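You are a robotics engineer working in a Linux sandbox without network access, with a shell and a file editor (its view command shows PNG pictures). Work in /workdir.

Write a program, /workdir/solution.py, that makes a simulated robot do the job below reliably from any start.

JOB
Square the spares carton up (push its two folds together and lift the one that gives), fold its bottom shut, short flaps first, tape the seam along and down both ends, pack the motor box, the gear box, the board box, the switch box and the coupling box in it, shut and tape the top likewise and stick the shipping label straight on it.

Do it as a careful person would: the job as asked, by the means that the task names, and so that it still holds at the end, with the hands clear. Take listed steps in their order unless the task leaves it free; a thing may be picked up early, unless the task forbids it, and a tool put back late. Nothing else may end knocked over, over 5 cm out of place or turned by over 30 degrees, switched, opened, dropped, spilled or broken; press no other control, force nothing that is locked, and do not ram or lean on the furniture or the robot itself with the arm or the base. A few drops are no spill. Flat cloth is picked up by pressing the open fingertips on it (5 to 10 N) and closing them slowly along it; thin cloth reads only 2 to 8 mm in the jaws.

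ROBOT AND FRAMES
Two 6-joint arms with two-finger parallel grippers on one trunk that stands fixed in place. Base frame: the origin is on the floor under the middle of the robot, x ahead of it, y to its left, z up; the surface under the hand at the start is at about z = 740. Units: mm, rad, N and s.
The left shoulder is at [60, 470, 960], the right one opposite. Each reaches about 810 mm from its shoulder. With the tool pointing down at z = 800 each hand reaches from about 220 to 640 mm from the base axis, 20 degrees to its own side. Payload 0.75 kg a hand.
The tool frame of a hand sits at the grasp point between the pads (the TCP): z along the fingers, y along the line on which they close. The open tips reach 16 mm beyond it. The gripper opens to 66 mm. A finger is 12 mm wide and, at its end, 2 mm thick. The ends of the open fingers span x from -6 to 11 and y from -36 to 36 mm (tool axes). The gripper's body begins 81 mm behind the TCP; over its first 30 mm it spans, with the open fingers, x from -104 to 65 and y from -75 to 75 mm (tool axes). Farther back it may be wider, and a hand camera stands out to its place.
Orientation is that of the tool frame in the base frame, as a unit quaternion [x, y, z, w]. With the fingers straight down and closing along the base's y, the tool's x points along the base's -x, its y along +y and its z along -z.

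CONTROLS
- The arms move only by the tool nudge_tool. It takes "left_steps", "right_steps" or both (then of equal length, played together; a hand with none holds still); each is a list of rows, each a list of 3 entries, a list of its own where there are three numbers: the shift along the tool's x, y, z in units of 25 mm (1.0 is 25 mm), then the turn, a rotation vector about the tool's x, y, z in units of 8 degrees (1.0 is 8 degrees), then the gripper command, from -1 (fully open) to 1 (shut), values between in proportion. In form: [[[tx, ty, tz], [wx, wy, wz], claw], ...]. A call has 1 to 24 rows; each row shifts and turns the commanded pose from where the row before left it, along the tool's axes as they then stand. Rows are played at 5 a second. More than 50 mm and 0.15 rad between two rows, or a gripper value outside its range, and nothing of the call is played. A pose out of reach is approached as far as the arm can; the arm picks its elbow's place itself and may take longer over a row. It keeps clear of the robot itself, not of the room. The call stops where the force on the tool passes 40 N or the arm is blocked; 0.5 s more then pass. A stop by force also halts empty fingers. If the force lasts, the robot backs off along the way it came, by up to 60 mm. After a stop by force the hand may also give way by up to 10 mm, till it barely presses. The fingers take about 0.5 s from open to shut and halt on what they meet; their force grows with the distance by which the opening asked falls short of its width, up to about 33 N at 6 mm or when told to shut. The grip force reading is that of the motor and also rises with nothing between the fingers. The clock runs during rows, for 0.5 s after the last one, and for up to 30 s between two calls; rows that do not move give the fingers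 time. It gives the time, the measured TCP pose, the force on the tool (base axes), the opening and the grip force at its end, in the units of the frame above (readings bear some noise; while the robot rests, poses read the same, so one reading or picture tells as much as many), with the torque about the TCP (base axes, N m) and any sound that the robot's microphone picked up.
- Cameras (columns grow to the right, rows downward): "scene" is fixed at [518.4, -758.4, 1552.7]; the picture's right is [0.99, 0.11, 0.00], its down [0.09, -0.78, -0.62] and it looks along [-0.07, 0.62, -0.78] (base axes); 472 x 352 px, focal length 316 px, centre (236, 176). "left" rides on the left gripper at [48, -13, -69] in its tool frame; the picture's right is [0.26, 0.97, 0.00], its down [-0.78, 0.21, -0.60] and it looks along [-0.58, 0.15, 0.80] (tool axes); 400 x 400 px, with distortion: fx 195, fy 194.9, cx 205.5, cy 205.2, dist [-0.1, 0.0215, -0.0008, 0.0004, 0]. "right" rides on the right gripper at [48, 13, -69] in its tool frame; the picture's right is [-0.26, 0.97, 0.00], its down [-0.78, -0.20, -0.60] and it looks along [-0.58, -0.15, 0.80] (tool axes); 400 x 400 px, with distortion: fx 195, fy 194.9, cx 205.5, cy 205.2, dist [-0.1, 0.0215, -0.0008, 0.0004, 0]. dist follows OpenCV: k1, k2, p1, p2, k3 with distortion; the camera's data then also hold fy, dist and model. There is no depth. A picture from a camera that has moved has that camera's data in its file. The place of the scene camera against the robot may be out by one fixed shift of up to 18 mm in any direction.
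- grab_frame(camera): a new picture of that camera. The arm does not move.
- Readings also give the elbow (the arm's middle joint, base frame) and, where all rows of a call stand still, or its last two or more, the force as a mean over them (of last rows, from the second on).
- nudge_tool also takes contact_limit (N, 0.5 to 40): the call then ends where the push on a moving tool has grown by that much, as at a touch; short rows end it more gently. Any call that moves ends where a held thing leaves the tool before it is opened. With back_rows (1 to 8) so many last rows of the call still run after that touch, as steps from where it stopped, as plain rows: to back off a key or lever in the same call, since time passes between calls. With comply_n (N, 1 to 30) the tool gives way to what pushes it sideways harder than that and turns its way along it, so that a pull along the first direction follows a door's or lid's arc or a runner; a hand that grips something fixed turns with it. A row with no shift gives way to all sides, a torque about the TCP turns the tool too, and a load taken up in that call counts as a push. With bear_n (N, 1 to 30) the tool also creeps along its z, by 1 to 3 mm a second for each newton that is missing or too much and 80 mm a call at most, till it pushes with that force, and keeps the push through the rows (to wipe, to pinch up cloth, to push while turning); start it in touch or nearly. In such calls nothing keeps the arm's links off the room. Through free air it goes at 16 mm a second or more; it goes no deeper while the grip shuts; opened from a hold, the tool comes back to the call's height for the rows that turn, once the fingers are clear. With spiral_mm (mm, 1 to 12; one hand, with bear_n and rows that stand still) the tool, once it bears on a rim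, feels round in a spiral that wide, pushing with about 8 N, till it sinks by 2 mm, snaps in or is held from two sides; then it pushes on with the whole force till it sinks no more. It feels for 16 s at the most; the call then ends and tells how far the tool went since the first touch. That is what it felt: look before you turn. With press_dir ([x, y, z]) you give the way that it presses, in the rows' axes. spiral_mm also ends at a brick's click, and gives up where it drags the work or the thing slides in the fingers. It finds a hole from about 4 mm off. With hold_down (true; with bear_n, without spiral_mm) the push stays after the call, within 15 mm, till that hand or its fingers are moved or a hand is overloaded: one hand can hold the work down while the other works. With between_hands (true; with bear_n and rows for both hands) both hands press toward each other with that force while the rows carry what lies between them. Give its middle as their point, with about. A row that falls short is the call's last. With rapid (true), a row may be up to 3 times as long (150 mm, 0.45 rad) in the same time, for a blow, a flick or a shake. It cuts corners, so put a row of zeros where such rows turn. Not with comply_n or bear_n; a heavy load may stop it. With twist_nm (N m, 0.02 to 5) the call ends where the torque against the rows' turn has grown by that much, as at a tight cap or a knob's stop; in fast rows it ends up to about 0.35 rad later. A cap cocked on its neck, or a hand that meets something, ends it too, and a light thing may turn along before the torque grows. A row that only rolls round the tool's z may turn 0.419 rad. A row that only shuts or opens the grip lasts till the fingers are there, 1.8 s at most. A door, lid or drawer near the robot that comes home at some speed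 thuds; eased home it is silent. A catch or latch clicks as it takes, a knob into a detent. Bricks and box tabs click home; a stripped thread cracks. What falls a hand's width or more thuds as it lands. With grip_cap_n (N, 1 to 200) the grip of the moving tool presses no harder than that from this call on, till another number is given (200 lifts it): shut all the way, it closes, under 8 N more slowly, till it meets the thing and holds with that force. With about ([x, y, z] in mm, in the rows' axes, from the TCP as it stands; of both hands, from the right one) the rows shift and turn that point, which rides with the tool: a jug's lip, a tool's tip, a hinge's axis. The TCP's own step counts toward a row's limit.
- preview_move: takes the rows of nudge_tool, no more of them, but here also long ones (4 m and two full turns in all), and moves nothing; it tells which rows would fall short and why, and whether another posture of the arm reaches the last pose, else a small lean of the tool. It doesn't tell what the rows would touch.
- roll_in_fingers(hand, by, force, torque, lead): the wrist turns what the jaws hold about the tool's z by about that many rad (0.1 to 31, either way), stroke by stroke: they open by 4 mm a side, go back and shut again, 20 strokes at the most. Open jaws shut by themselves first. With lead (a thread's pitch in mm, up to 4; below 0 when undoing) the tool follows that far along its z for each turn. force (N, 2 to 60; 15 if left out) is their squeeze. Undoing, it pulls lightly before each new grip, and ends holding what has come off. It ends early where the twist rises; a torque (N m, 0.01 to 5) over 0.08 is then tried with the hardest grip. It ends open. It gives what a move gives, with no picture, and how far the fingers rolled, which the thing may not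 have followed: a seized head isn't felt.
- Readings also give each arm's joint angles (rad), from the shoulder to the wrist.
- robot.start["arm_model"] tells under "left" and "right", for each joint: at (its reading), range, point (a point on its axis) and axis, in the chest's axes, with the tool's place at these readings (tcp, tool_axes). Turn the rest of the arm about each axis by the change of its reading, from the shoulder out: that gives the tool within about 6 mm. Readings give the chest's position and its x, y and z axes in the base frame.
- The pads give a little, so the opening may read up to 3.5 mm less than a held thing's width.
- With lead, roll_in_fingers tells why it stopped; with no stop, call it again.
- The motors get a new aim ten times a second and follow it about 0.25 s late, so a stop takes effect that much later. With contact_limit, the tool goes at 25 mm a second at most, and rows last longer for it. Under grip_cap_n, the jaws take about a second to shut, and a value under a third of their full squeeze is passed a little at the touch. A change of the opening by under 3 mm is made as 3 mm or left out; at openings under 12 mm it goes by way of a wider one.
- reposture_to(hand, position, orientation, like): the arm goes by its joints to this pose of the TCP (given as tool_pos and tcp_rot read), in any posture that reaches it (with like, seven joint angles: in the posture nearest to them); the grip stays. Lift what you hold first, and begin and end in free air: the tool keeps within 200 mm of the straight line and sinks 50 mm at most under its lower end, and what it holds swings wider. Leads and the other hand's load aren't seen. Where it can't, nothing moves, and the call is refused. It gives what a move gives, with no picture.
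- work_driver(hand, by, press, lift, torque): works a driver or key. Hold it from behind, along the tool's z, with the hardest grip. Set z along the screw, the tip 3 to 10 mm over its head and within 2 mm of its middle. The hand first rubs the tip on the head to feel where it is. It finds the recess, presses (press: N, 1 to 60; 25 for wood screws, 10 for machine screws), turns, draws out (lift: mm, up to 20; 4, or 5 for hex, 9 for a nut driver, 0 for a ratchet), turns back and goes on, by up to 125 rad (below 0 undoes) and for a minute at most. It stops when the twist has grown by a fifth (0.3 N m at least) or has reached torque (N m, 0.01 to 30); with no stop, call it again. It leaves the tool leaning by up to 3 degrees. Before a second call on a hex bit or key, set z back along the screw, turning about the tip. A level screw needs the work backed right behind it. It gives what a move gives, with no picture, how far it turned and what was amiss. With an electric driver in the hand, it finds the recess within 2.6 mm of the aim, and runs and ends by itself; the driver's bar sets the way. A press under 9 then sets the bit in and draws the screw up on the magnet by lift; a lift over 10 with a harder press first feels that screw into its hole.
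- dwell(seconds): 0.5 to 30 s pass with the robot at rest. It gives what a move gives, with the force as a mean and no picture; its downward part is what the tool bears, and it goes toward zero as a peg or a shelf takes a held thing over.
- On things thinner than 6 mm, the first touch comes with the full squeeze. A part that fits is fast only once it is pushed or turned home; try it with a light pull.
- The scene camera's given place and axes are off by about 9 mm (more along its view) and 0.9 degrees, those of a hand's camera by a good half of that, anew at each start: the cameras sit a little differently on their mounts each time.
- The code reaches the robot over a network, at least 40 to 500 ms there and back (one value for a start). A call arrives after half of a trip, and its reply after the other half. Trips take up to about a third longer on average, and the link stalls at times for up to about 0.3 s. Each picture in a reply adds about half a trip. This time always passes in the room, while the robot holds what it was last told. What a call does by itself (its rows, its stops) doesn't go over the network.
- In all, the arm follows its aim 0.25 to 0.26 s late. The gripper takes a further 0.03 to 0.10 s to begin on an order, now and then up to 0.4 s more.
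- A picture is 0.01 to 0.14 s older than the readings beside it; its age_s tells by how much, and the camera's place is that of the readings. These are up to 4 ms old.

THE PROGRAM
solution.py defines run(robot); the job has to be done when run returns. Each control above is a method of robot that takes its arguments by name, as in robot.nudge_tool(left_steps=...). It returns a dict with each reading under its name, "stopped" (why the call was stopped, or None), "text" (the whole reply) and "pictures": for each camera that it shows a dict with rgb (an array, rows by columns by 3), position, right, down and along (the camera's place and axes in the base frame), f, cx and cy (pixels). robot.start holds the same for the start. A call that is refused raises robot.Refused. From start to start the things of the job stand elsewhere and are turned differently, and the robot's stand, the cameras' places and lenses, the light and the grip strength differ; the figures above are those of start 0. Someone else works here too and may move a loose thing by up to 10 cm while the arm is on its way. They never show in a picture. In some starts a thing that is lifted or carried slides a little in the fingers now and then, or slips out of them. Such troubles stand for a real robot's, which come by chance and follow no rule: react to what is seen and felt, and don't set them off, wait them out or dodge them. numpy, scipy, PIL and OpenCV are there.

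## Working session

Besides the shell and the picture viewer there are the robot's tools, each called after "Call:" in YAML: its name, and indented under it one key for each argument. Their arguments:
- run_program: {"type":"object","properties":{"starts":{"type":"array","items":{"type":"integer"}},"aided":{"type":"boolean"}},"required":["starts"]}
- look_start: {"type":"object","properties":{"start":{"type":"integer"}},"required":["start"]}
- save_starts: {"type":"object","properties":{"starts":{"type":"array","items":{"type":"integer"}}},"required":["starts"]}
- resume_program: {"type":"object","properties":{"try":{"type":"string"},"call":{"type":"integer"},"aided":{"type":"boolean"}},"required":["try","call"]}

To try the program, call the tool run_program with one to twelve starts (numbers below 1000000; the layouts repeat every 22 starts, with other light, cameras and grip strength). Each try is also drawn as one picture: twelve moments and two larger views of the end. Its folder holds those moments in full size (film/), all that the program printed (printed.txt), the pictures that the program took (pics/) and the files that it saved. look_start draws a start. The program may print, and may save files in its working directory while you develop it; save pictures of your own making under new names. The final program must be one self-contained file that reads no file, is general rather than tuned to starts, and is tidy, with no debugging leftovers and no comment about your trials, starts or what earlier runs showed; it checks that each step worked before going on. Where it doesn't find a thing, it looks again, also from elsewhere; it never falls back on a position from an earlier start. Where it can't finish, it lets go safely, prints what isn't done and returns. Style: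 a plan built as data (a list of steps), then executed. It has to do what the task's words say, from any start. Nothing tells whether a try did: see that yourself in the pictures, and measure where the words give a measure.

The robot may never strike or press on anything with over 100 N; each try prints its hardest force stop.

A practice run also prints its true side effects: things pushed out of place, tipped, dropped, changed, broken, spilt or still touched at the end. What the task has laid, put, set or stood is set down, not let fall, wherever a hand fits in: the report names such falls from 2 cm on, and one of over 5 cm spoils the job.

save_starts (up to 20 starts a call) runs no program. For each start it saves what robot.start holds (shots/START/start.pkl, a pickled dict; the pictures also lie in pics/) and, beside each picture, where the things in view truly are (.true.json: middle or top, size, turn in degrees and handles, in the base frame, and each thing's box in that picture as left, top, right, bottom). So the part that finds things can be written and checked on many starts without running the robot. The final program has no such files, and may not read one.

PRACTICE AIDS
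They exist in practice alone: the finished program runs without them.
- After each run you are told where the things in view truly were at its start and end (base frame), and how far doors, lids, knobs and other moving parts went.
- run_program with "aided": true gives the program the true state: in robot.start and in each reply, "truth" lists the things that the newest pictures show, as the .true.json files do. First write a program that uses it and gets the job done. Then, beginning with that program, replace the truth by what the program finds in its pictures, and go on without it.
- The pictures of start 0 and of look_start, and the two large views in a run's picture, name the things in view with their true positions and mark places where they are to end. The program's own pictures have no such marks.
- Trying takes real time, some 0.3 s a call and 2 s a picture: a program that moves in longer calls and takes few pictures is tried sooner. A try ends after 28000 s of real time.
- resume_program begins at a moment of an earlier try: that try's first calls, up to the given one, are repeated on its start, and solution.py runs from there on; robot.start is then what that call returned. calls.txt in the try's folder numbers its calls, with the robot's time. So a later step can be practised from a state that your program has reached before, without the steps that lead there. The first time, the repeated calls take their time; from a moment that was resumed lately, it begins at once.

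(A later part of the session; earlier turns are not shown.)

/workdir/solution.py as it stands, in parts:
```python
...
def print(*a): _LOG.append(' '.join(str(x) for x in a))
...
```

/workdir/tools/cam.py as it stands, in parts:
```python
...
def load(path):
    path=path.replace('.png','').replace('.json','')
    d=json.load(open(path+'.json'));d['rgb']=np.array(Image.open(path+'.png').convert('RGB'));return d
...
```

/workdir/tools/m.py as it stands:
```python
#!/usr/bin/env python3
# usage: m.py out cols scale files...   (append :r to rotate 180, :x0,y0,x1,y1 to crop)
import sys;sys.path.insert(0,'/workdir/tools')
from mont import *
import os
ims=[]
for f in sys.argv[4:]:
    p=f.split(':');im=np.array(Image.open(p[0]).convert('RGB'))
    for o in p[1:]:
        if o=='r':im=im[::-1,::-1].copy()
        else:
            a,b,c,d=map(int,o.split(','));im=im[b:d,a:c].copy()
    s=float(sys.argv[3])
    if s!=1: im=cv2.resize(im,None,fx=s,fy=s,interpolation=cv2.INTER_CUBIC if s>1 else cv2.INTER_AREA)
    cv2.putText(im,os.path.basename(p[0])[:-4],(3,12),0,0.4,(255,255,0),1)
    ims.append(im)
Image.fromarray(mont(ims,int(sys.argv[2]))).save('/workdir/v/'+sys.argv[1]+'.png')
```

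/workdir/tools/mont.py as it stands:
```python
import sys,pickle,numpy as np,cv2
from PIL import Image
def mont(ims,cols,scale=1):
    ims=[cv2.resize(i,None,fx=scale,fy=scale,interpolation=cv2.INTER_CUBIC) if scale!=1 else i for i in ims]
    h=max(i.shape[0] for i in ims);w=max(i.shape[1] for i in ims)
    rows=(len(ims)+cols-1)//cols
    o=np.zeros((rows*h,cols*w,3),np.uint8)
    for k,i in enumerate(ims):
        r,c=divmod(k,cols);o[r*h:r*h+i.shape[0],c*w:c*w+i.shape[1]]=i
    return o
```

```bash
cd /workdir; dev/p 028 300; cd runs/028_start1; python3 ../../tools/m.py a 5 .85 g0.png:r g1.png:r g2.png:r s1.png s2.png
```

```text
/workdir/runs/028_start1
#1 r at [ 480.2 -571.2  868. ] e [ 0.6 -0.2  2. ] r [-0.2  0.2  0.6] F [-5.4  2.9  2.6] g 66.0 
#2 r at [ 476.6 -569.1  803.1] e [-3.1  2.  -2.9] r [0.2 0.6 0.6] F [1.4 0.5 3.1] g 66.0 
#3 r at [ 479.5 -571.7  765.3] e [-0.2 -0.6 -0.7] r [ 0.1  0.5 -0. ] F [-6.   0.8  5.2] g 66.0 
#5 r at [ 480.9 -573.2  765.8] e [ 1.2 -2.1 -0.2] r [-0.   0.1 -0.1] F [-5.4  1.4  5.1] g 21.9 
#6 r at [ 477.  -571.3  879.2] e [-2.7 -0.2 -6.8] r [0.3 1.6 0. ] F [  1.2  -1.6 -11.1] g 21.8 
{'name': 'red tape gun', 'centre': [521.0, -542.0, 880.0], 'size': [307.0, 125.0, 58.0], 'yaw': 11.0, 'tilt': 3, 'foot_top_z': [843.0, 918.0], 'handles': [[432.0, -576.0, 885.0]]}
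[ 436.4 -297.  1047.5] [[0.04, -0.12, 2.19, 1.44, 0.92, 0.26], [0.04, -0.12, 2.19, -1.7, -0.92, -2.88]]
[ 436.4 -297.   917.5] [[0.04, 0.2, 2.35, 1.81, 0.95, -0.35], [0.04, 0.2, 2.35, -1.34, -0.95, 2.79]]
[ 276.4 -297.   917.5] [[0.09, -0.19, 2.9, 1.96, 0.98, -0.55], [0.09, -0.19, 2.9, -1.18, -0.98, 2.59]]
[ 433.5 -297.   959.5] [[0.03, 0.21, 1.93, 1.04, 1.22, 1.1], [0.03, 0.21, 1.93, -2.11, -1.22, -2.04]]
[ 557.7 -297.   880.3] [[0.02, 1.08, 0.78, 1.01, 1.84, 2.0], [0.02, 1.08, 0.78, -2.13, -1.84, -1.14]]
#9 r at [ 439.5 -297.1 1045.5] e [ 3.2 -0.1 -1.9] r [ 0.1 -0.6  0.1] F [11.1 -1.  -5.2] g 21.8 
#10 r at [ 437.6 -297.9 1048.1] e [ 1.2 -0.9  0.6] r [ 0.7 -0.1 -0.8] F [10.4 -0.2 -6.4] g 21.8 
{'name': 'red tape gun', 'centre': [484.0, -300.0, 1033.0], 'size': [307.0, 125.0, 58.0], 'yaw': 2.0, 'tilt': 91, 'foot_top_z': [885.0, 1181.0], 'handles': [[402.0, -303.0, 1081.0]]}
```

View /workdir/v/a.png

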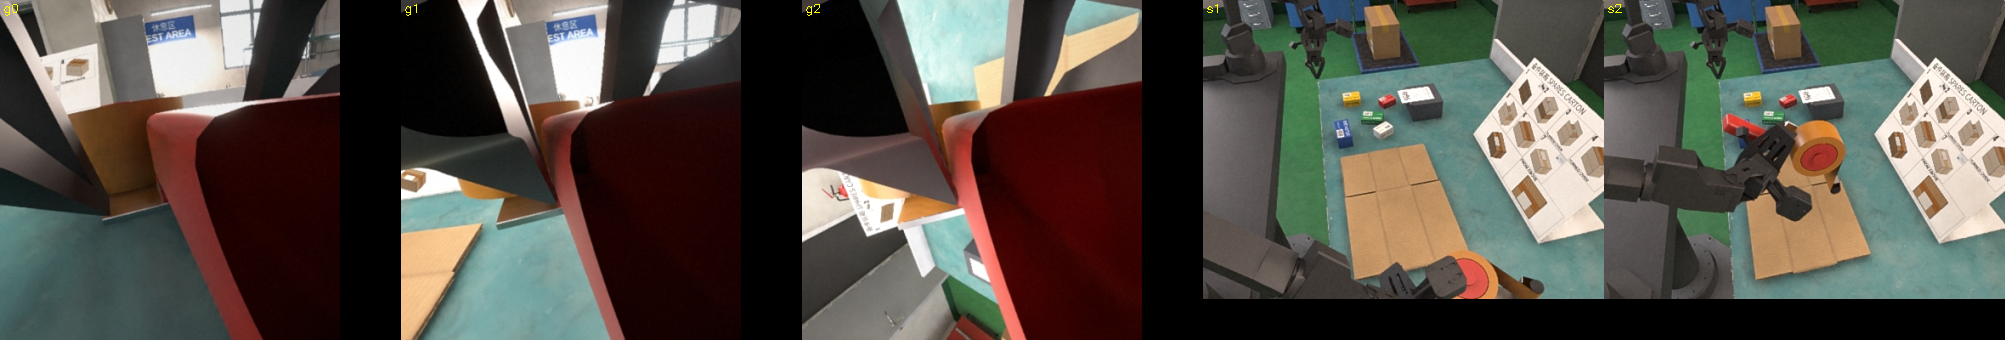

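```bash
cd /workdir; ls; ls runs | tail -5; wc -l dev/*.py tools/*.py
```

```text
dev
pics
runs
shots
solution.py
start0
tools
v
024_start1
025_start1
026_start1
027_start1
028_start1
   12 dev/b.py
   22 dev/e1.py
   15 dev/e2.py
   17 dev/e3.py
   19 dev/e4.py
   20 dev/e5.py
    5 dev/e6.py
   11 dev/e7.py
    7 dev/e8.py
   17 dev/e9.py
  203 dev/xlib.py
   34 tools/cam.py
   19 tools/jerr.py
   20 tools/jerr2.py
   36 tools/jfit.py
   27 tools/kfit.py
   17 tools/m.py
   10 tools/mont.py
   12 tools/plot.py
   43 tools/pnp.py
   16 tools/top.py
   11 tools/truth.py
  593 total
```

```bash
cd /workdir; cat dev/xlib.py; cat dev/b.py; cat dev/e9.py
```

```text
import numpy as np, time, json, cv2
from scipy.spatial.transform import Rotation as Rot
np.set_printoptions(precision=1,suppress=True,linewidth=200)
_LOG=[];DATA=[]
def print(*a): _LOG.append(' '.join(str(x) for x in a))
HANDS=('left','right')
def unit(v):
    v=np.array(v,float);return v/np.linalg.norm(v)
def V(*a): return np.array(a,float)
def frame(z,y):
    z=unit(z);y=np.array(y,float);y=unit(y-z*(y@z));return np.column_stack([np.cross(y,z),y,z])
def framex(z,x):
    z=unit(z);x=np.array(x,float);x=unit(x-z*(x@z));return np.column_stack([x,np.cross(z,x),z])
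def rot(axis,deg): return Rot.from_rotvec(unit(axis)*np.radians(deg)).as_matrix()
def rv(M): return Rot.from_matrix(M).as_rotvec()
def Rz(a): c,s=np.cos(a),np.sin(a);return np.array([[c,-s,0],[s,c,0],[0,0,1.]])
def Ry(a): c,s=np.cos(a),np.sin(a);return np.array([[c,0,s],[0,1,0],[-s,0,c]])
def Rx(a): c,s=np.cos(a),np.sin(a);return np.array([[1,0,0],[0,c,-s],[0,s,c]])
SH={'left':V(60,470,960),'right':V(60,-470,960)}
L1,L2,L3,BEND=305.9,300.,199.7,0.1974
T0=np.array([[0,0,1.],[0,1,0],[-1,0,0]])   # tool axes in last link axes (x forward)
def fk(h,q):
    "q: 6 canonical joints (right arm signs)"
    A=Rz(q[0]);e=SH[h]+A@V(np.sin(q[1]+BEND),0,np.cos(q[1]+BEND))*L1
    F=A@Ry(q[1]+q[2]-np.pi/2);w=e+F[:,0]*L2
    G=F@Rx(q[3])@Ry(q[4])@Rx(q[5])
    return w+G[:,0]*L3,G@T0,e,w
def ik(h,p,M,flip=False):
    w=np.array(p,float)-M[:,2]*L3-SH[h];d=np.linalg.norm(w)
    q0=np.arctan2(w[1],w[0]);r=np.hypot(w[0],w[1]);a=np.arctan2(r,w[2])
    dd=min(d,L1+L2-1e-6)
    b=np.arccos((L1**2+dd**2-L2**2)/(2*L1*dd));c=np.arccos((L2**2+dd**2-L1**2)/(2*L2*dd))
    q1=a-b-BEND;q2=a+c-q1
    F=Rz(q0)@Ry(q1+q2-np.pi/2);W=F.T@M@T0.T
    q4=np.arccos(np.clip(W[0,0],-1,1));q3=np.arctan2(W[1,0],-W[2,0])
    if flip: q4=-q4;q3=(q3+2*np.pi)%(2*np.pi)-np.pi
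    X=(Rx(q3)@Ry(q4)).T@W;q5=np.arctan2(X[2,1],X[1,1])
    return V(q0,q1,q2,q3,q4,q5),d
LO=V(-3.054,-1.815,0.035,-3.054,-1.833,-3.054);HI=V(3.054,1.222,3.107,3.054,2.199,3.054)
def canon(h,j):
    q=V(j[0],j[1],j[3],j[4],j[5],j[6])
    return q*V(-1,1,1,-1,1,-1) if h=='left' else q
def uncanon(h,q):
    q=q*V(-1,1,1,-1,1,-1) if h=='left' else q
    return [q[0],q[1],0.,q[2],q[3],q[4],q[5]]
class Stop(Exception): pass
OFF={'left':np.radians([.75,1.2,-1.1,-.3,2.5,1.1]),'right':np.radians([-.9,-.3,-.1,1.1,2.2,-.6])}
def near(h,p,M,q0):
    best=None
    for f in(False,True):
        q,d=ik(h,p,M,f)
        for j in(3,5): q[j]=q0[j]+(q[j]-q0[j]+np.pi)%(2*np.pi)-np.pi
        c=np.abs(q-q0).sum()
        if best is None or c<best[0]: best=(c,q,d)
    return best[1:]
def margin(h,q,P):
    m=9.
    for (p0,M0),(p1,M1) in zip([P[0]]+P[:-1],P):
        r=rv(M0.T@M1);n=int(max(1,np.ceil(np.linalg.norm(V(*p1)-p0)/36),np.ceil(np.linalg.norm(r)/.12)))
        for i in range(1,n+1):
            q1,d=near(h,p0+(V(*p1)-p0)*i/n,M0@Rot.from_rotvec(r*i/n).as_matrix(),q)
            m=min(m,(q1-LO).min(),(HI-q1).min(),(600-d)/50,abs(q1[4])-.1,(.42-np.abs(q1-q).max())*3);q=q1
    return m
def sagband(h,q):
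    g=grav(h,q);return V(0,.0023*g[1],.002*g[2],0,0,0),V(.0047,.004+.0014*abs(g[1]),.011,.004,.0025,.006)
class X:
    def __init__(s,robot,state=None):
        s.r=robot;s.last=robot.start;s.n=0;s.seen={};s.ff=1.;s.mem={}
        s.qw={h:s.q(h)+OFF[h] for h in HANDS};s.dir={h:np.zeros(6) for h in HANDS};s.bias={h:np.zeros(6) for h in HANDS}
        s.nom={h:(s.rpose(h)[0]+V(0,0,7),np.diag([-1.,1,-1])) for h in HANDS};s.g={h:-1. for h in HANDS}
        if state:
            s.nom={h:(V(*state['nom'][h][0]),Rot.from_quat(state['nom'][h][1]).as_matrix()) for h in HANDS};s.g=state['g'];s.n=state['n'];s.seen=state.get('seen',{});s.mem=state.get('mem',{})
            for k in('qw','dir','bias'): setattr(s,k,{h:V(*state[k][h]) for h in HANDS})
        s.note(robot.start)
    @property
    def cmd(s): return {h:fk(h,s.qw[h])[:2] for h in HANDS}
    def note(s,x):
        for t in x.get('truth',[]) or []: s.seen[t['name']]=t
    def mark(s,name=''):
        print('STATE',name,json.dumps(dict(n=s.n,g=s.g,mem=s.mem,nom={h:[s.nom[h][0].tolist(),Rot.from_matrix(s.nom[h][1]).as_quat().tolist()] for h in HANDS},seen=s.seen,**{k:{h:getattr(s,k)[h].tolist() for h in HANDS} for k in('qw','dir','bias')})))
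    def rpose(s,h):
        return np.array(s.last[h+'_tool_pos'],float),Rot.from_quat(s.last[h+'_tcp_rot']).as_matrix()
    def pose(s,h): return fk(h,s.q(h)+OFF[h])[:2]
    def q(s,h): return canon(h,s.last[h+'_joint angles'])
    def rep(s,hs):
        for h in hs:
            p,M=s.cmd[h];q,Q=s.pose(h)
            print(f'#{s.n} {h[0]} at',q,'e',q-p,'r',np.degrees(rv(Q@M.T)),'F',V(*s.last[h+'_contact_force']),'g',s.last[h+'_finger_gap'],s.last['stopped'] or '')
        for l in s.last['text'].split('\n'):
            if l and not any(l.startswith(k) for k in('time','left_','right_','chest','left joints','right joints')): print('   >>',l[:300])
    def aim(s,h,p,M):
        q,d=near(h,p,M,s.qw[h])
        if d>600 or np.any(q<LO) or np.any(q>HI): print('UNREACHABLE',h,p,d,np.round(q,2).tolist());raise Stop
        if np.abs(q-s.qw[h]).max()>.45: print('SINGULAR',h,p,np.round(q,2).tolist(),np.round(s.qw[h],2).tolist());raise Stop
        s.dir[h]=np.clip(s.dir[h]+(q-s.qw[h])/.004,-1,1);s.qw[h]=q;sag,band=sagband(h,q)
        qc=q-OFF[h]-sag-s.bias[h]+s.ff*band*s.dir[h];qc[2]=max(qc[2],BEND+.2)
        return fk(h,qc)[:2]
    def resync(s,h):
        s.nom[h]=s.rpose(h);s.qw[h]=s.q(h)+OFF[h];s.dir[h]*=0
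    def learn(s,h):
        "take the rest error as load"
        s.bias[h]=s.bias[h]+(s.q(h)+OFF[h]-s.qw[h])*V(0,1,1,1,1,1)
    def path(s,left=None,right=None,v=36,w=0.12,quiet=False,**kw):
        "lists of (p,M[,g]) waypoints; same length if both"
        W={h:x for h,x in(('left',left),('right',right)) if x};rows={h:[] for h in W};poses={h:[] for h in W}
        cur={h:s.cmd[h] for h in W};nom={h:s.nom[h] for h in W};keep=({h:s.qw[h] for h in W},{h:s.dir[h] for h in W})
        try:
          for k in range(len(next(iter(W.values())))):
            n=1;seg={}
            for h in W:
                p0,M0=cur[h];x=W[h][k];p=p0 if x[0] is None else V(*x[0]);M=M0 if x[1] is None else x[1]
                if len(x)>2: s.g[h]=float(x[2])
                r=rv(M0.T@M);seg[h]=(p0,M0,p,r,s.g[h]);cur[h]=(p,M)
                n=int(max(n,np.ceil(np.linalg.norm(p-p0)/v-1e-6),np.ceil(np.linalg.norm(r)/w-1e-6)))
            for h in W:
                p0,M0,p,r,g=seg[h]
                for i in range(1,n+1):
                    a,A=s.aim(h,p0+(p-p0)*i/n,M0@Rot.from_rotvec(r*i/n).as_matrix());b,B=nom[h]
                    d=B.T@(a-b);t=rv(B.T@A);d*=min(1,49.5/(np.linalg.norm(d)+1e-9));t*=min(1,.149/(np.linalg.norm(t)+1e-9))
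                    nom[h]=(b+B@d,B@Rot.from_rotvec(t).as_matrix())
                    rows[h].append([(d/25).tolist(),(t/np.radians(8)).tolist(),g]);poses[h].append(nom[h])
        except Stop:
            s.qw.update(keep[0]);s.dir.update(keep[1]);raise
        N=len(next(iter(rows.values())))
        for i in range(0,N,24):
            s.last=s.r.nudge_tool(**{h+'_steps':rows[h][i:i+24] for h in W},**kw);s.n+=1;s.note(s.last)
            for h in W: s.nom[h]=poses[h][min(i+23,N-1)]
            if s.last['stopped'] or (not quiet and i+24>=N): s.rep(W)
            if 'out of reach' in s.last['text']:
                s.rep(W);raise Stop
            if s.last['stopped']:
                for h in W: s.resync(h)
                return s.last['stopped']
        DATA.append(dict(n=s.n,kw=kw,want={h:s.qw[h].tolist() for h in W},dir={h:s.dir[h].tolist() for h in W},read={k:v for k,v in s.last.items() if k.startswith(('left','right','stopped','time'))}))
    def go(s,h,p=None,M=None,g=None,**kw):
        return s.path(**{h:[(p,M) if g is None else (p,M,g)]},**kw)
    def rel(s,h,d,**kw): return s.go(h,s.cmd[h][0]+V(*d),**kw)
    def grip(s,h,g,**kw): return s.path(**{h:[(None,None,g)]*3},**kw)
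    def repost(s,h,p,M,flip=False):
        q,d=ik(h,p,M,flip);s.qw[h]=q;s.dir[h]*=0;a,A=s.aim(h,p,M)
        s.last=s.r.reposture_to(hand=h,position=list(map(float,a)),orientation=Rot.from_matrix(A).as_quat().tolist(),like=list(map(float,uncanon(h,q))));s.n+=1
        s.nom[h]=(a,A);s.rep([h])
    def enter(s,h,poses,g=None,**kw):
        "go to poses[0] in a posture from which all the poses can be followed"
        P=[x[:2] for x in poses];m=margin(h,s.qw[h],[s.cmd[h]]+P)
        if m>.1: return s.go(h,*P[0],g,**kw)
        ms=[margin(h,ik(h,*P[0],f)[0],P) for f in(0,1)];print('  posture margins',round(m,2),np.round(ms,2).tolist())
        if max(ms)<0: raise Stop
        s.repost(h,*P[0],bool(np.argmax(ms)))
        if g is not None and g!=s.g[h]: s.grip(h,g,quiet=True)
    def pic(s,c,name=None):
        x=s.r.grab_frame(camera=c);s.n+=1;s.note(x);s.fresh={t['name']:t for t in x.get('truth',[]) or []}
        p=x['pictures'][c]
        if name:
            cv2.imwrite(f'{name}.png',p['rgb'][...,::-1])
            d={k:(v.tolist() if hasattr(v,'tolist') else v) for k,v in p.items() if k!='rgb'}
            d['est']={h:[a.tolist() for a in s.pose(h)] for h in HANDS};d['truth']=x.get('truth');d['read']={k:v for k,v in s.last.items() if k.startswith(('left','right'))}
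            json.dump(d,open(f'{name}.json','w'))
        return p
    def carton(s,tag=''):
        print('  carton',tag,'; '.join((f"{t['name'][14:].replace('bottom flap','B').replace('top flap','T')} {t['now']:.0f}" if 'now' in t else f"{t['name'][14:]} {t.get('centre',t.get('top'))} yaw {t['yaw']} tilt {t.get('tilt')}") for n,t in sorted(s.fresh.items()) if n.startswith('spares') and 'inside' not in n and abs(t.get('now',9))>1.5))
CAM={'left':V(48,-13,-69),'right':V(48,13,-69)}
def look(h,eye,target,up):
    "tool pose with the camera at eye and target seen 15 deg off tool z toward -x; tool x near 'up'"
    M=framex(unit(V(*target)-V(*eye)),up)@Ry(np.radians(8))
    return V(*eye)-M@CAM[h],M

def view(h,target,dist,dirn,q0=None):
    "best tool pose that sees target from about direction dirn (unit vector from target to eye)"
    best=None;dirn=unit(dirn);eye=V(*target)+dirn*dist
    for tilt in(15,25,35):
        for roll in range(0,360,15):
            a=framex(-dirn,[0.01,0.02,-1] if abs(dirn[2])<.9 else [-1,0,0])@Rz(np.radians(roll))
            M=a@Ry(np.radians(tilt));p=eye-M@CAM[h];q,d=ik(h,p,M)
            c=max(0,d-585)*.3+abs(q[3])+.5*abs(q[5])+10*np.sum(np.maximum(0,q-HI+.2)+np.maximum(0,LO+.2-q))+abs(tilt-20)*.02
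            low=min((p+M@V(a_,b_,c_))[2] for a_,b_,c_ in[(0,36,16),(0,-36,16),(65,75,-81),(65,-75,-81),(-104,30,-100),(-104,-30,-100)])
            c+=max(0,760-low)
            if best is None or c<best[0]: best=(c,p,M)
    return best[1],best[2]
def run(robot):
    x=X(robot,STATE)
    try: main(x)
    except Stop: print('stopped')
    except robot.Refused as e: print('REFUSED',e)
    except Exception:
        import traceback;print(traceback.format_exc())
    x.mark('end');json.dump(DATA,open('data.json','w'));open('log.txt','w').write('\n'.join(_LOG)+'\n')
def jac(h,q):
    p,M,e,w=fk(h,q);A=Rz(q[0]);F=A@Ry(q[1]+q[2]-np.pi/2);G=F@Rx(q[3])
    ax=[V(0,0,1),A[:,1],A[:,1],F[:,0],G[:,1],M[:,2]];pt=[SH[h],SH[h],e,w,w,w]
    return np.array([np.r_[np.cross(a,p-o)/1000,a] for a,o in zip(ax,pt)]).T
def grav(h,q):
    p,M,e,w=fk(h,q);A=Rz(q[0]);F=A@Ry(q[1]+q[2]-np.pi/2);G=F@Rx(q[3])
    ax=[V(0,0,1),A[:,1],A[:,1],F[:,0],G[:,1],M[:,2]];pt=[SH[h],SH[h],e,w,w,w]
    t=np.zeros(6)
    for c,mass,n in(((SH[h]+e)/2+.2*(e-SH[h]),.8,2),((e+w)/2,.75,3),(w+M[:,2]*75,.85,6)):
        for j in range(n): t[j]+=np.cross(c-pt[j],V(0,0,-9.81*mass))@ax[j]/1000
    return t

Z=V(0,0,1)
def tip(p,M,x=0,y=0): return V(*p)-M@V(x,y,16)
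def toward(az,el):
    a,e=np.radians([az,el]);return V(np.cos(a)*np.cos(e),np.sin(a)*np.cos(e),-np.sin(e))
#!/usr/bin/env python3
# b.py exp.py [try mark] : build solution.py from xlib + experiment
import sys,re
st='None'
if len(sys.argv)>2:
    import glob
    d=glob.glob(f'/workdir/runs/{sys.argv[2]}*')[0]
    for l in open(d+'/log.txt'):
        if l.startswith('STATE '+sys.argv[3]+' '):
            js=l.split(' ',2)[2].strip();st='json.loads(%r)'%js
            import json;print(d,'call',json.loads(js)['n'])
open('/workdir/solution.py','w').write(open('/workdir/dev/xlib.py').read()+'\nSTATE='+st+'\n'+open(sys.argv[1]).read())
TILT=np.radians(36)
MG=frame([np.sin(TILT),0,-np.cos(TILT)],[0,1,0]);PG=V(-48,-17,-3)   # tool in gun frame
ROLLER=V(141.5,-50.5,0)
def gun(p,P,psi):
    "tool pose for roller centre at p, pull azimuth P, handle elevation psi"
    a,s=np.radians([P,psi]);d=V(np.cos(a),np.sin(a),0);gx=-(d*np.cos(s)+Z*np.sin(s));gy=-d*np.sin(s)+Z*np.cos(s)
    G=np.column_stack([gx,gy,np.cross(gx,gy)]);return V(*p)+G@(PG-ROLLER),G@MG
def main(x):
    h='right';G=Rz(np.radians(10));c=V(524,-546,769)
    p,M=c+G@PG,G@MG
    x.enter(h,[(p+Z*100,M),(p,M)]);x.go(h,p+Z*40);x.go(h,p,v=10);x.pic(h,'g0');x.grip(h,1)
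    x.go(h,p+Z*120,v=10);x.pic(h,'g1');x.pic('scene','s1');print(x.fresh.get('red tape gun'))
    x.learn(h);x.mark('lifted')
    st=[gun([560,-300,900],180,40),gun([560,-300,770],180,40),gun([400,-300,770],180,40),gun([400,-300,770],180,90),gun([400,-300,770],180,135)]
    for s in st: print(s[0],[np.round(ik(h,*s,f)[0],2).tolist() for f in(0,1)])
    x.enter(h,st);x.learn(h);x.go(h,*st[0]);x.pic(h,'g2');x.pic('scene','s2');print(x.fresh.get('red tape gun'))
    x.mark('up')
```

```bash
cd /workdir; cat runs/023_start1/solution.py | sed -n '/^STATE=/,$p' | cut -c1-260; echo ------; cat runs/022_start1/solution.py | sed -n '/^STATE=/,$p' | cut -c1-260; ls runs/028_start1 runs/028_start1/film; cat shots/1/pics/000_scene.true.json | python3 -c "
import json,sys
d=json.load(sys.stdin)
for t in d['things']: print(t)
"
```

```text
STATE=json.loads('{"n": 17, "g": {"left": 1.0, "right": 1.0}, "mem": {}, "nom": {"left": [[469.6693596686765, -20.293711654915143, 781.2242932539011], [-0.006420607110545624, 0.9342536311675779, -0.3555448600341065, 0.02677276522615607]], "right": [[496.717627
def main(x):
    c=V(493,-121,740);u=V(0,-1,0);v=V(1,0,0)
    ML=frame(toward(-90,40),-u);MR=x.cmd['right'][1];lo=lambda p,M:tip(p,M,2)
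    def arc(a,lead): t=np.radians(a);return lo(c+u*(120+170*np.cos(t)-lead+5)+Z*(170*np.sin(t)-5)-v*10,MR)
    L=lambda k:(tip(c-u*(121-k)-Z-v*k*1.2,ML),ML)
    x.path(right=[(arc(25,25),MR),(arc(35,15),MR),(arc(50,8),MR)],left=[L(10),L(5),L(3)],v=8);x.pic('scene','s50');x.carton(50)
    x.path(right=[(arc(60,5),MR),(arc(70,3),MR),(arc(80,3),MR),(arc(90,3),MR)],v=8);x.pic('scene','s90');x.carton(90)
    x.mark('90')
    x.rel('right',[0,-40,0],v=8);x.pic('scene','s90r');x.carton('rel')
    x.path(right=[(arc(90,3),MR),(arc(100,3),MR)],v=8);x.pic('scene','s100');x.carton(100)
    x.rel('right',[0,-60,0],v=8);x.pic('scene','s100r');x.carton('rel')
    x.r.dwell(seconds=10);x.n+=1;x.pic('scene');x.carton('rel')
    x.mark('sq')
------
STATE=None
def main(x):
    c=V(490,-125,740);u=V(0,-1,0);v=V(1,0,0)
    ML=frame(toward(-90,50),-u)
    MR=frame(toward(-90,86),-u)
    l=c-u*135;r=c+u*305-v*10;lo=lambda p,M:tip(p,M,2)
    x.path(left=[(tip(l+Z*100,ML),ML,1)],right=[(lo(r+Z*100,MR),MR,1)])
    x.path(left=[(tip(l+Z*15,ML),ML,1)],right=[(lo(r+Z*15,MR),MR,1)],v=20)
    x.path(left=[(tip(l-Z*1,ML),ML,1)],right=[(lo(r+Z*3,MR),MR,1)],v=3)
    x.mark('down')
    for k in range(3):
        l=c-u*(119-k*7)-v*(k+1)*8;r=c+u*(280-k*14)-v*10
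        if x.path(left=[(tip(l-Z,ML),ML,1)],right=[(lo(r+Z*3,MR),MR,1)],v=3):break
        x.pic('scene',f's{k}');x.carton(k)
    for k in range(4):
        if x.rel('right',[0,0,10],v=4):break
        x.pic('scene',f't{k}');x.carton(k)
runs/028_start1:
calls.txt
data.json
film
film.png
g0.json
g0.png
g1.json
g1.png
g2.json
g2.png
log.txt
pics
printed.txt
s1.json
s1.png
s2.json
s2.png
solution.py

runs/028_start1/film:
00_0s.png
01_0s.png
02_6s.png
03_6s.png
04_6s.png
05_11s.png
06_11s.png
07_16s.png
08_16s.png
09_16s.png
10_16s.png
11_16s.png
{'name': 'motor box', 'centre': [375.0, 85.0, 763.0], 'size': [92.0, 48.0, 46.0], 'yaw': -87.0, 'tilt': 0, 'foot_top_z': [740.0, 786.0], 'box': [154, 140, 177, 176]}
{'name': 'spares carton inside', 'top': [445.0, -125.0, 828.0], 'size': [228.0, 158.0], 'yaw': -90.0}
{'name': 'gear box', 'centre': [424.0, 287.0, 756.0], 'size': [62.0, 50.0, 32.0], 'yaw': 179.0, 'tilt': 0, 'foot_top_z': [740.0, 772.0], 'box': [164, 108, 186, 127]}
{'name': 'board box', 'centre': [484.0, 161.0, 751.0], 'size': [75.0, 50.0, 22.0], 'yaw': 162.0, 'tilt': 0, 'foot_top_z': [740.0, 762.0], 'box': [186, 131, 213, 147]}
{'name': 'switch box', 'centre': [553.0, 245.0, 753.0], 'size': [56.0, 40.0, 26.0], 'yaw': -156.0, 'tilt': 0, 'foot_top_z': [740.0, 766.0], 'box': [206, 111, 227, 129]}
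{'name': 'coupling box', 'centre': [508.0, 78.0, 755.0], 'size': [56.0, 38.0, 30.0], 'yaw': 30.0, 'tilt': 0, 'foot_top_z': [740.0, 770.0], 'box': [200, 143, 224, 165]}
{'name': 'shipping label', 'centre': [645.0, 175.0, 815.0], 'size': [76.0, 114.0, 0.0], 'yaw': -90.0, 'tilt': 0, 'foot_top_z': [814.0, 816.0], 'box': [229, 102, 272, 121]}
{'name': 'spares carton left bottom flap', 'centre': [400.0, -90.0, 749.0], 'handles': [[365.0, -117.0, 750.0]], 'moves': 'turns', 'axis': [0.0, -1.0, 0.03], 'pivot': [443.0, -90.0, 749.0], 'now': 0.0, 'shut_open': [90.0, 0.0], 'box': [163, 180, 204, 232]}
{'name': 'spares carton front bottom flap', 'centre': [396.0, -125.0, 742.0], 'handles': [[361.0, -86.0, 742.0]], 'moves': 'turns', 'axis': [0.0, 1.0, 0.0], 'pivot': [439.0, -125.0, 742.0], 'now': 0.0, 'shut_open': [90.0, 0.0], 'box': [162, 186, 203, 233]}
{'name': 'spares carton left wall', 'centre': [490.0, -90.0, 749.0], 'moves': 'turns', 'axis': [-1.0, 0.0, 0.0], 'pivot': [490.0, -175.0, 750.0], 'now': 2.0, 'shut_open': [90.0, 0.0], 'box': [194, 173, 243, 225]}
{'name': 'spares carton back bottom flap', 'centre': [396.0, -295.0, 752.0], 'handles': [[361.0, -334.0, 752.0]], 'moves': 'turns', 'axis': [0.0, -1.0, 0.0], 'pivot': [439.0, -295.0, 752.0], 'now': 0.0, 'shut_open': [90.0, 0.0], 'box': [167, 227, 223, 330]}
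{'name': 'spares carton right bottom flap', 'centre': [400.0, -330.0, 745.0], 'handles': [[365.0, -303.0, 744.0]], 'moves': 'turns', 'axis': [0.0, 1.0, -0.03], 'pivot': [443.0, -330.0, 745.0], 'now': -0.0, 'shut_open': [90.0, 0.0], 'box': [181, 320, 222, 330]}
{'name': 'spares carton back wall', 'centre': [490.0, -295.0, 752.0], 'moves': 'turns', 'axis': [-1.0, 0.0, 0.0], 'pivot': [490.0, -415.0, 750.0], 'now': 178.0, 'shut_open': [90.0, 0.0], 'box': [203, 218, 274, 321]}
{'name': 'spares carton left top flap', 'centre': [580.0, -90.0, 749.0], 'handles': [[615.0, -90.0, 749.0]], 'moves': 'turns', 'axis': [0.0, 1.0, -0.03], 'pivot': [537.0, -90.0, 749.0], 'now': 0.0, 'shut_open': [90.0, 0.0], 'box': [228, 169, 276, 218]}
{'name': 'spares carton front top flap', 'centre': [584.0, -125.0, 742.0], 'handles': [[619.0, -125.0, 742.0]], 'moves': 'turns', 'axis': [0.0, -1.0, 0.0], 'pivot': [541.0, -125.0, 742.0], 'now': 0.0, 'shut_open': [90.0, 0.0], 'box': [245, 170, 277, 219]}
{'name': 'spares carton right wall', 'centre': [490.0, -330.0, 745.0], 'moves': 'turns', 'axis': [-1.0, 0.0, 0.0], 'pivot': [490.0, -245.0, 743.0], 'now': 2.0, 'shut_open': [90.0, 0.0], 'box': [225, 311, 271, 322]}
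```

Call:
look_start:
  start: 1

```text
time: 0.0
left_tool_pos: [329.2, 128.7, 981.9]
left_tcp_rot: [0.002, 1.0, 0.01, -0.007]
left_contact_force: [-0.2, -0.6, -0.2]
left_torque: [0.01, 0.06, 0.02]
left_finger_gap: 66.0
left_grasp_force: 0.0
left_joint angles: [0.902, 0.291, 0.0, 1.442, 0.0, 1.431, 0.899]
left_elbow: [148.9, 356.9, 1230.1]
right_tool_pos: [335.9, -107.4, 1029.9]
right_tcp_rot: [-0.003, 1.0, -0.009, -0.006]
right_contact_force: [0.0, -0.8, 0.8]
right_torque: [0.04, -0.01, 0.0]
right_finger_gap: 66.0
right_grasp_force: 0.0
right_joint angles: [0.92, 0.354, 0.0, 1.187, 0.0, 1.623, 0.915]
right_elbow: [157.0, -343.1, 1221.0]
chest position: [0.0, 0.1, 960.0]
chest axes: [[1.0, 0.0, 0.0], [0.0, 1.0, 0.0], [0.0, 0.0, 1.0]]
pictures: runs/029_start1/pics/000_scene.png, runs/029_start1/pics/000_right.png, runs/029_start1/pics/000_left.png
```

View /workdir/runs/029_start1/pics/000_scene.png

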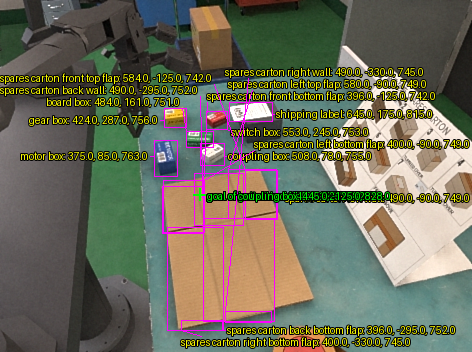

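```bash
cd /workdir; python3 tools/top.py; ls v; cat tools/top.py tools/truth.py tools/m.py tools/cam.py
```

```text
a.png
b.png
c.png
pnp.pkl
import sys;sys.path.insert(0,'/workdir/tools')
from cam import *;from mont import *
ims=[]
for L in range(22):
    best=None
    for i in range(L,80,22):
        c=load(f'shots/{i}/pics/000_scene');sc=c['position'][1]
        if best is None or sc<best[0]: best=(sc,c,i)
    c=best[1];s=.36
    ys=np.arange(450,-850,-1/s);xs=np.arange(850,150,-1/s);Y,X=np.meshgrid(ys,xs)
    uv=proj(c,np.stack([X,Y,0*X+745],-1)).astype(np.float32);im=cv2.remap(c['rgb'],uv[...,0]-.5,uv[...,1]-.5,cv2.INTER_LINEAR)
    for y in range(-800,450,200): cv2.line(im,(int((450-y)*s),0),(int((450-y)*s),300),(255,255,0) if y==0 else (130,130,130),1)
    for x in range(200,850,200): cv2.line(im,(0,int((850-x)*s)),(500,int((850-x)*s)),(130,130,130),1)
    for y in(470,-470): cv2.circle(im,(int((450-y)*s),int((850-60)*s)),int(600*s),(255,0,0),1)
    cv2.putText(im,f'{L}',(3,14),0,.5,(255,255,0),1);ims.append(im)
Image.fromarray(mont(ims,4)).save('v/a.png')
import json,os,numpy as np
def layout(L):
    T={}
    for i in range(L%22,200,22):
        if not os.path.exists(f'/workdir/shots/{i}'):continue
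        for c in ['scene','right','left']:
            for t in json.load(open(f'/workdir/shots/{i}/pics/000_{c}.true.json'))['things']: T[t['name']]=t
    if 'spares carton' not in T:
        t=T['spares carton inside'];a=np.radians(t['yaw']);c=np.array(t['top'][:2])+44*np.array([-np.sin(a),np.cos(a)])
        T['spares carton']=dict(centre=[round(c[0]),round(c[1]),742],yaw=t['yaw'],size=[240,101,4])
    return T
#!/usr/bin/env python3
# usage: m.py out cols scale files...   (append :r to rotate 180, :x0,y0,x1,y1 to crop)
import sys;sys.path.insert(0,'/workdir/tools')
from mont import *
import os
ims=[]
for f in sys.argv[4:]:
    p=f.split(':');im=np.array(Image.open(p[0]).convert('RGB'))
    for o in p[1:]:
        if o=='r':im=im[::-1,::-1].copy()
        else:
            a,b,c,d=map(int,o.split(','));im=im[b:d,a:c].copy()
    s=float(sys.argv[3])
    if s!=1: im=cv2.resize(im,None,fx=s,fy=s,interpolation=cv2.INTER_CUBIC if s>1 else cv2.INTER_AREA)
    cv2.putText(im,os.path.basename(p[0])[:-4],(3,12),0,0.4,(255,255,0),1)
    ims.append(im)
Image.fromarray(mont(ims,int(sys.argv[2]))).save('/workdir/v/'+sys.argv[1]+'.png')
import json,numpy as np,cv2,pickle
from PIL import Image
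def load(path):
    path=path.replace('.png','').replace('.json','')
    d=json.load(open(path+'.json'));d['rgb']=np.array(Image.open(path+'.png').convert('RGB'));return d
def RC(c):
    R=np.array([c['right'],c['down'],c['along']],float);u,_,v=np.linalg.svd(R);return u@v,np.array(c['position'],float)
def proj(c,P):
    R,C=RC(c);X=(np.asarray(P,float)-C)@R.T;x=X[...,0]/X[...,2];y=X[...,1]/X[...,2]
    if c.get('dist') is not None:
        k1,k2,p1,p2,k3=c['dist'];r2=x*x+y*y;f=1+k1*r2+k2*r2**2+k3*r2**3
        x,y=x*f+2*p1*x*y+p2*(r2+2*x*x),y*f+p1*(r2+2*y*y)+2*p2*x*y
    o=np.stack([x*c['f']+c['cx'],y*c.get('fy',c['f'])+c['cy']],-1);o[X[...,2]<=0]=-1e4
    return o
def ray(c,uv):
    R,C=RC(c);K=np.array([[c['f'],0,c['cx']],[0,c.get('fy',c['f']),c['cy']],[0,0,1.]])
    n=cv2.undistortPointsIter(np.array(uv,float).reshape(-1,1,2),K,np.array(c.get('dist',[0]*5),float),None,None,(3,50,1e-9))[:,0]
    d=np.c_[n,np.ones(len(n))]@R;return C,d/np.linalg.norm(d,axis=1,keepdims=True)
def onz(c,uv,z):
    C,d=ray(c,uv);return C+d*((z-C[2])/d[:,2])[:,None]
def rect(c,o,ex,ey,x0,x1,y0,y1,s=3,grid=10):
    xs=np.arange(x0,x1,1/s);ys=np.arange(y1,y0,-1/s);Xg,Yg=np.meshgrid(xs,ys)
    P=np.array(o)+Xg[...,None]*np.array(ex)+Yg[...,None]*np.array(ey);uv=proj(c,P).astype(np.float32)
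    im=cv2.remap(c['rgb'],uv[...,0]-.5,uv[...,1]-.5,cv2.INTER_CUBIC)
    if grid:
        ov=im.copy()
        for x in range(int(np.ceil(x0/grid))*grid,int(x1),grid):
            cv2.line(ov,(int((x-x0)*s),0),(int((x-x0)*s),im.shape[0]),(255,255,255) if x%(5*grid) else (255,255,0),1)
        for y in range(int(np.ceil(y0/grid))*grid,int(y1),grid):
            cv2.line(ov,(0,int((y1-y)*s)),(im.shape[1],int((y1-y)*s)),(255,255,255) if y%(5*grid) else (255,255,0),1)
        im=cv2.addWeighted(im,.8,ov,.2,0)
        for x in range(int(np.ceil(x0/grid/5))*grid*5,int(x1),grid*5): cv2.putText(im,str(x),(int((x-x0)*s)+2,12),0,.4,(255,255,0),1)
        for y in range(int(np.ceil(y0/grid/5))*grid*5,int(y1),grid*5): cv2.putText(im,str(y),(2,int((y1-y)*s)-2),0,.4,(255,255,0),1)
    return im
```

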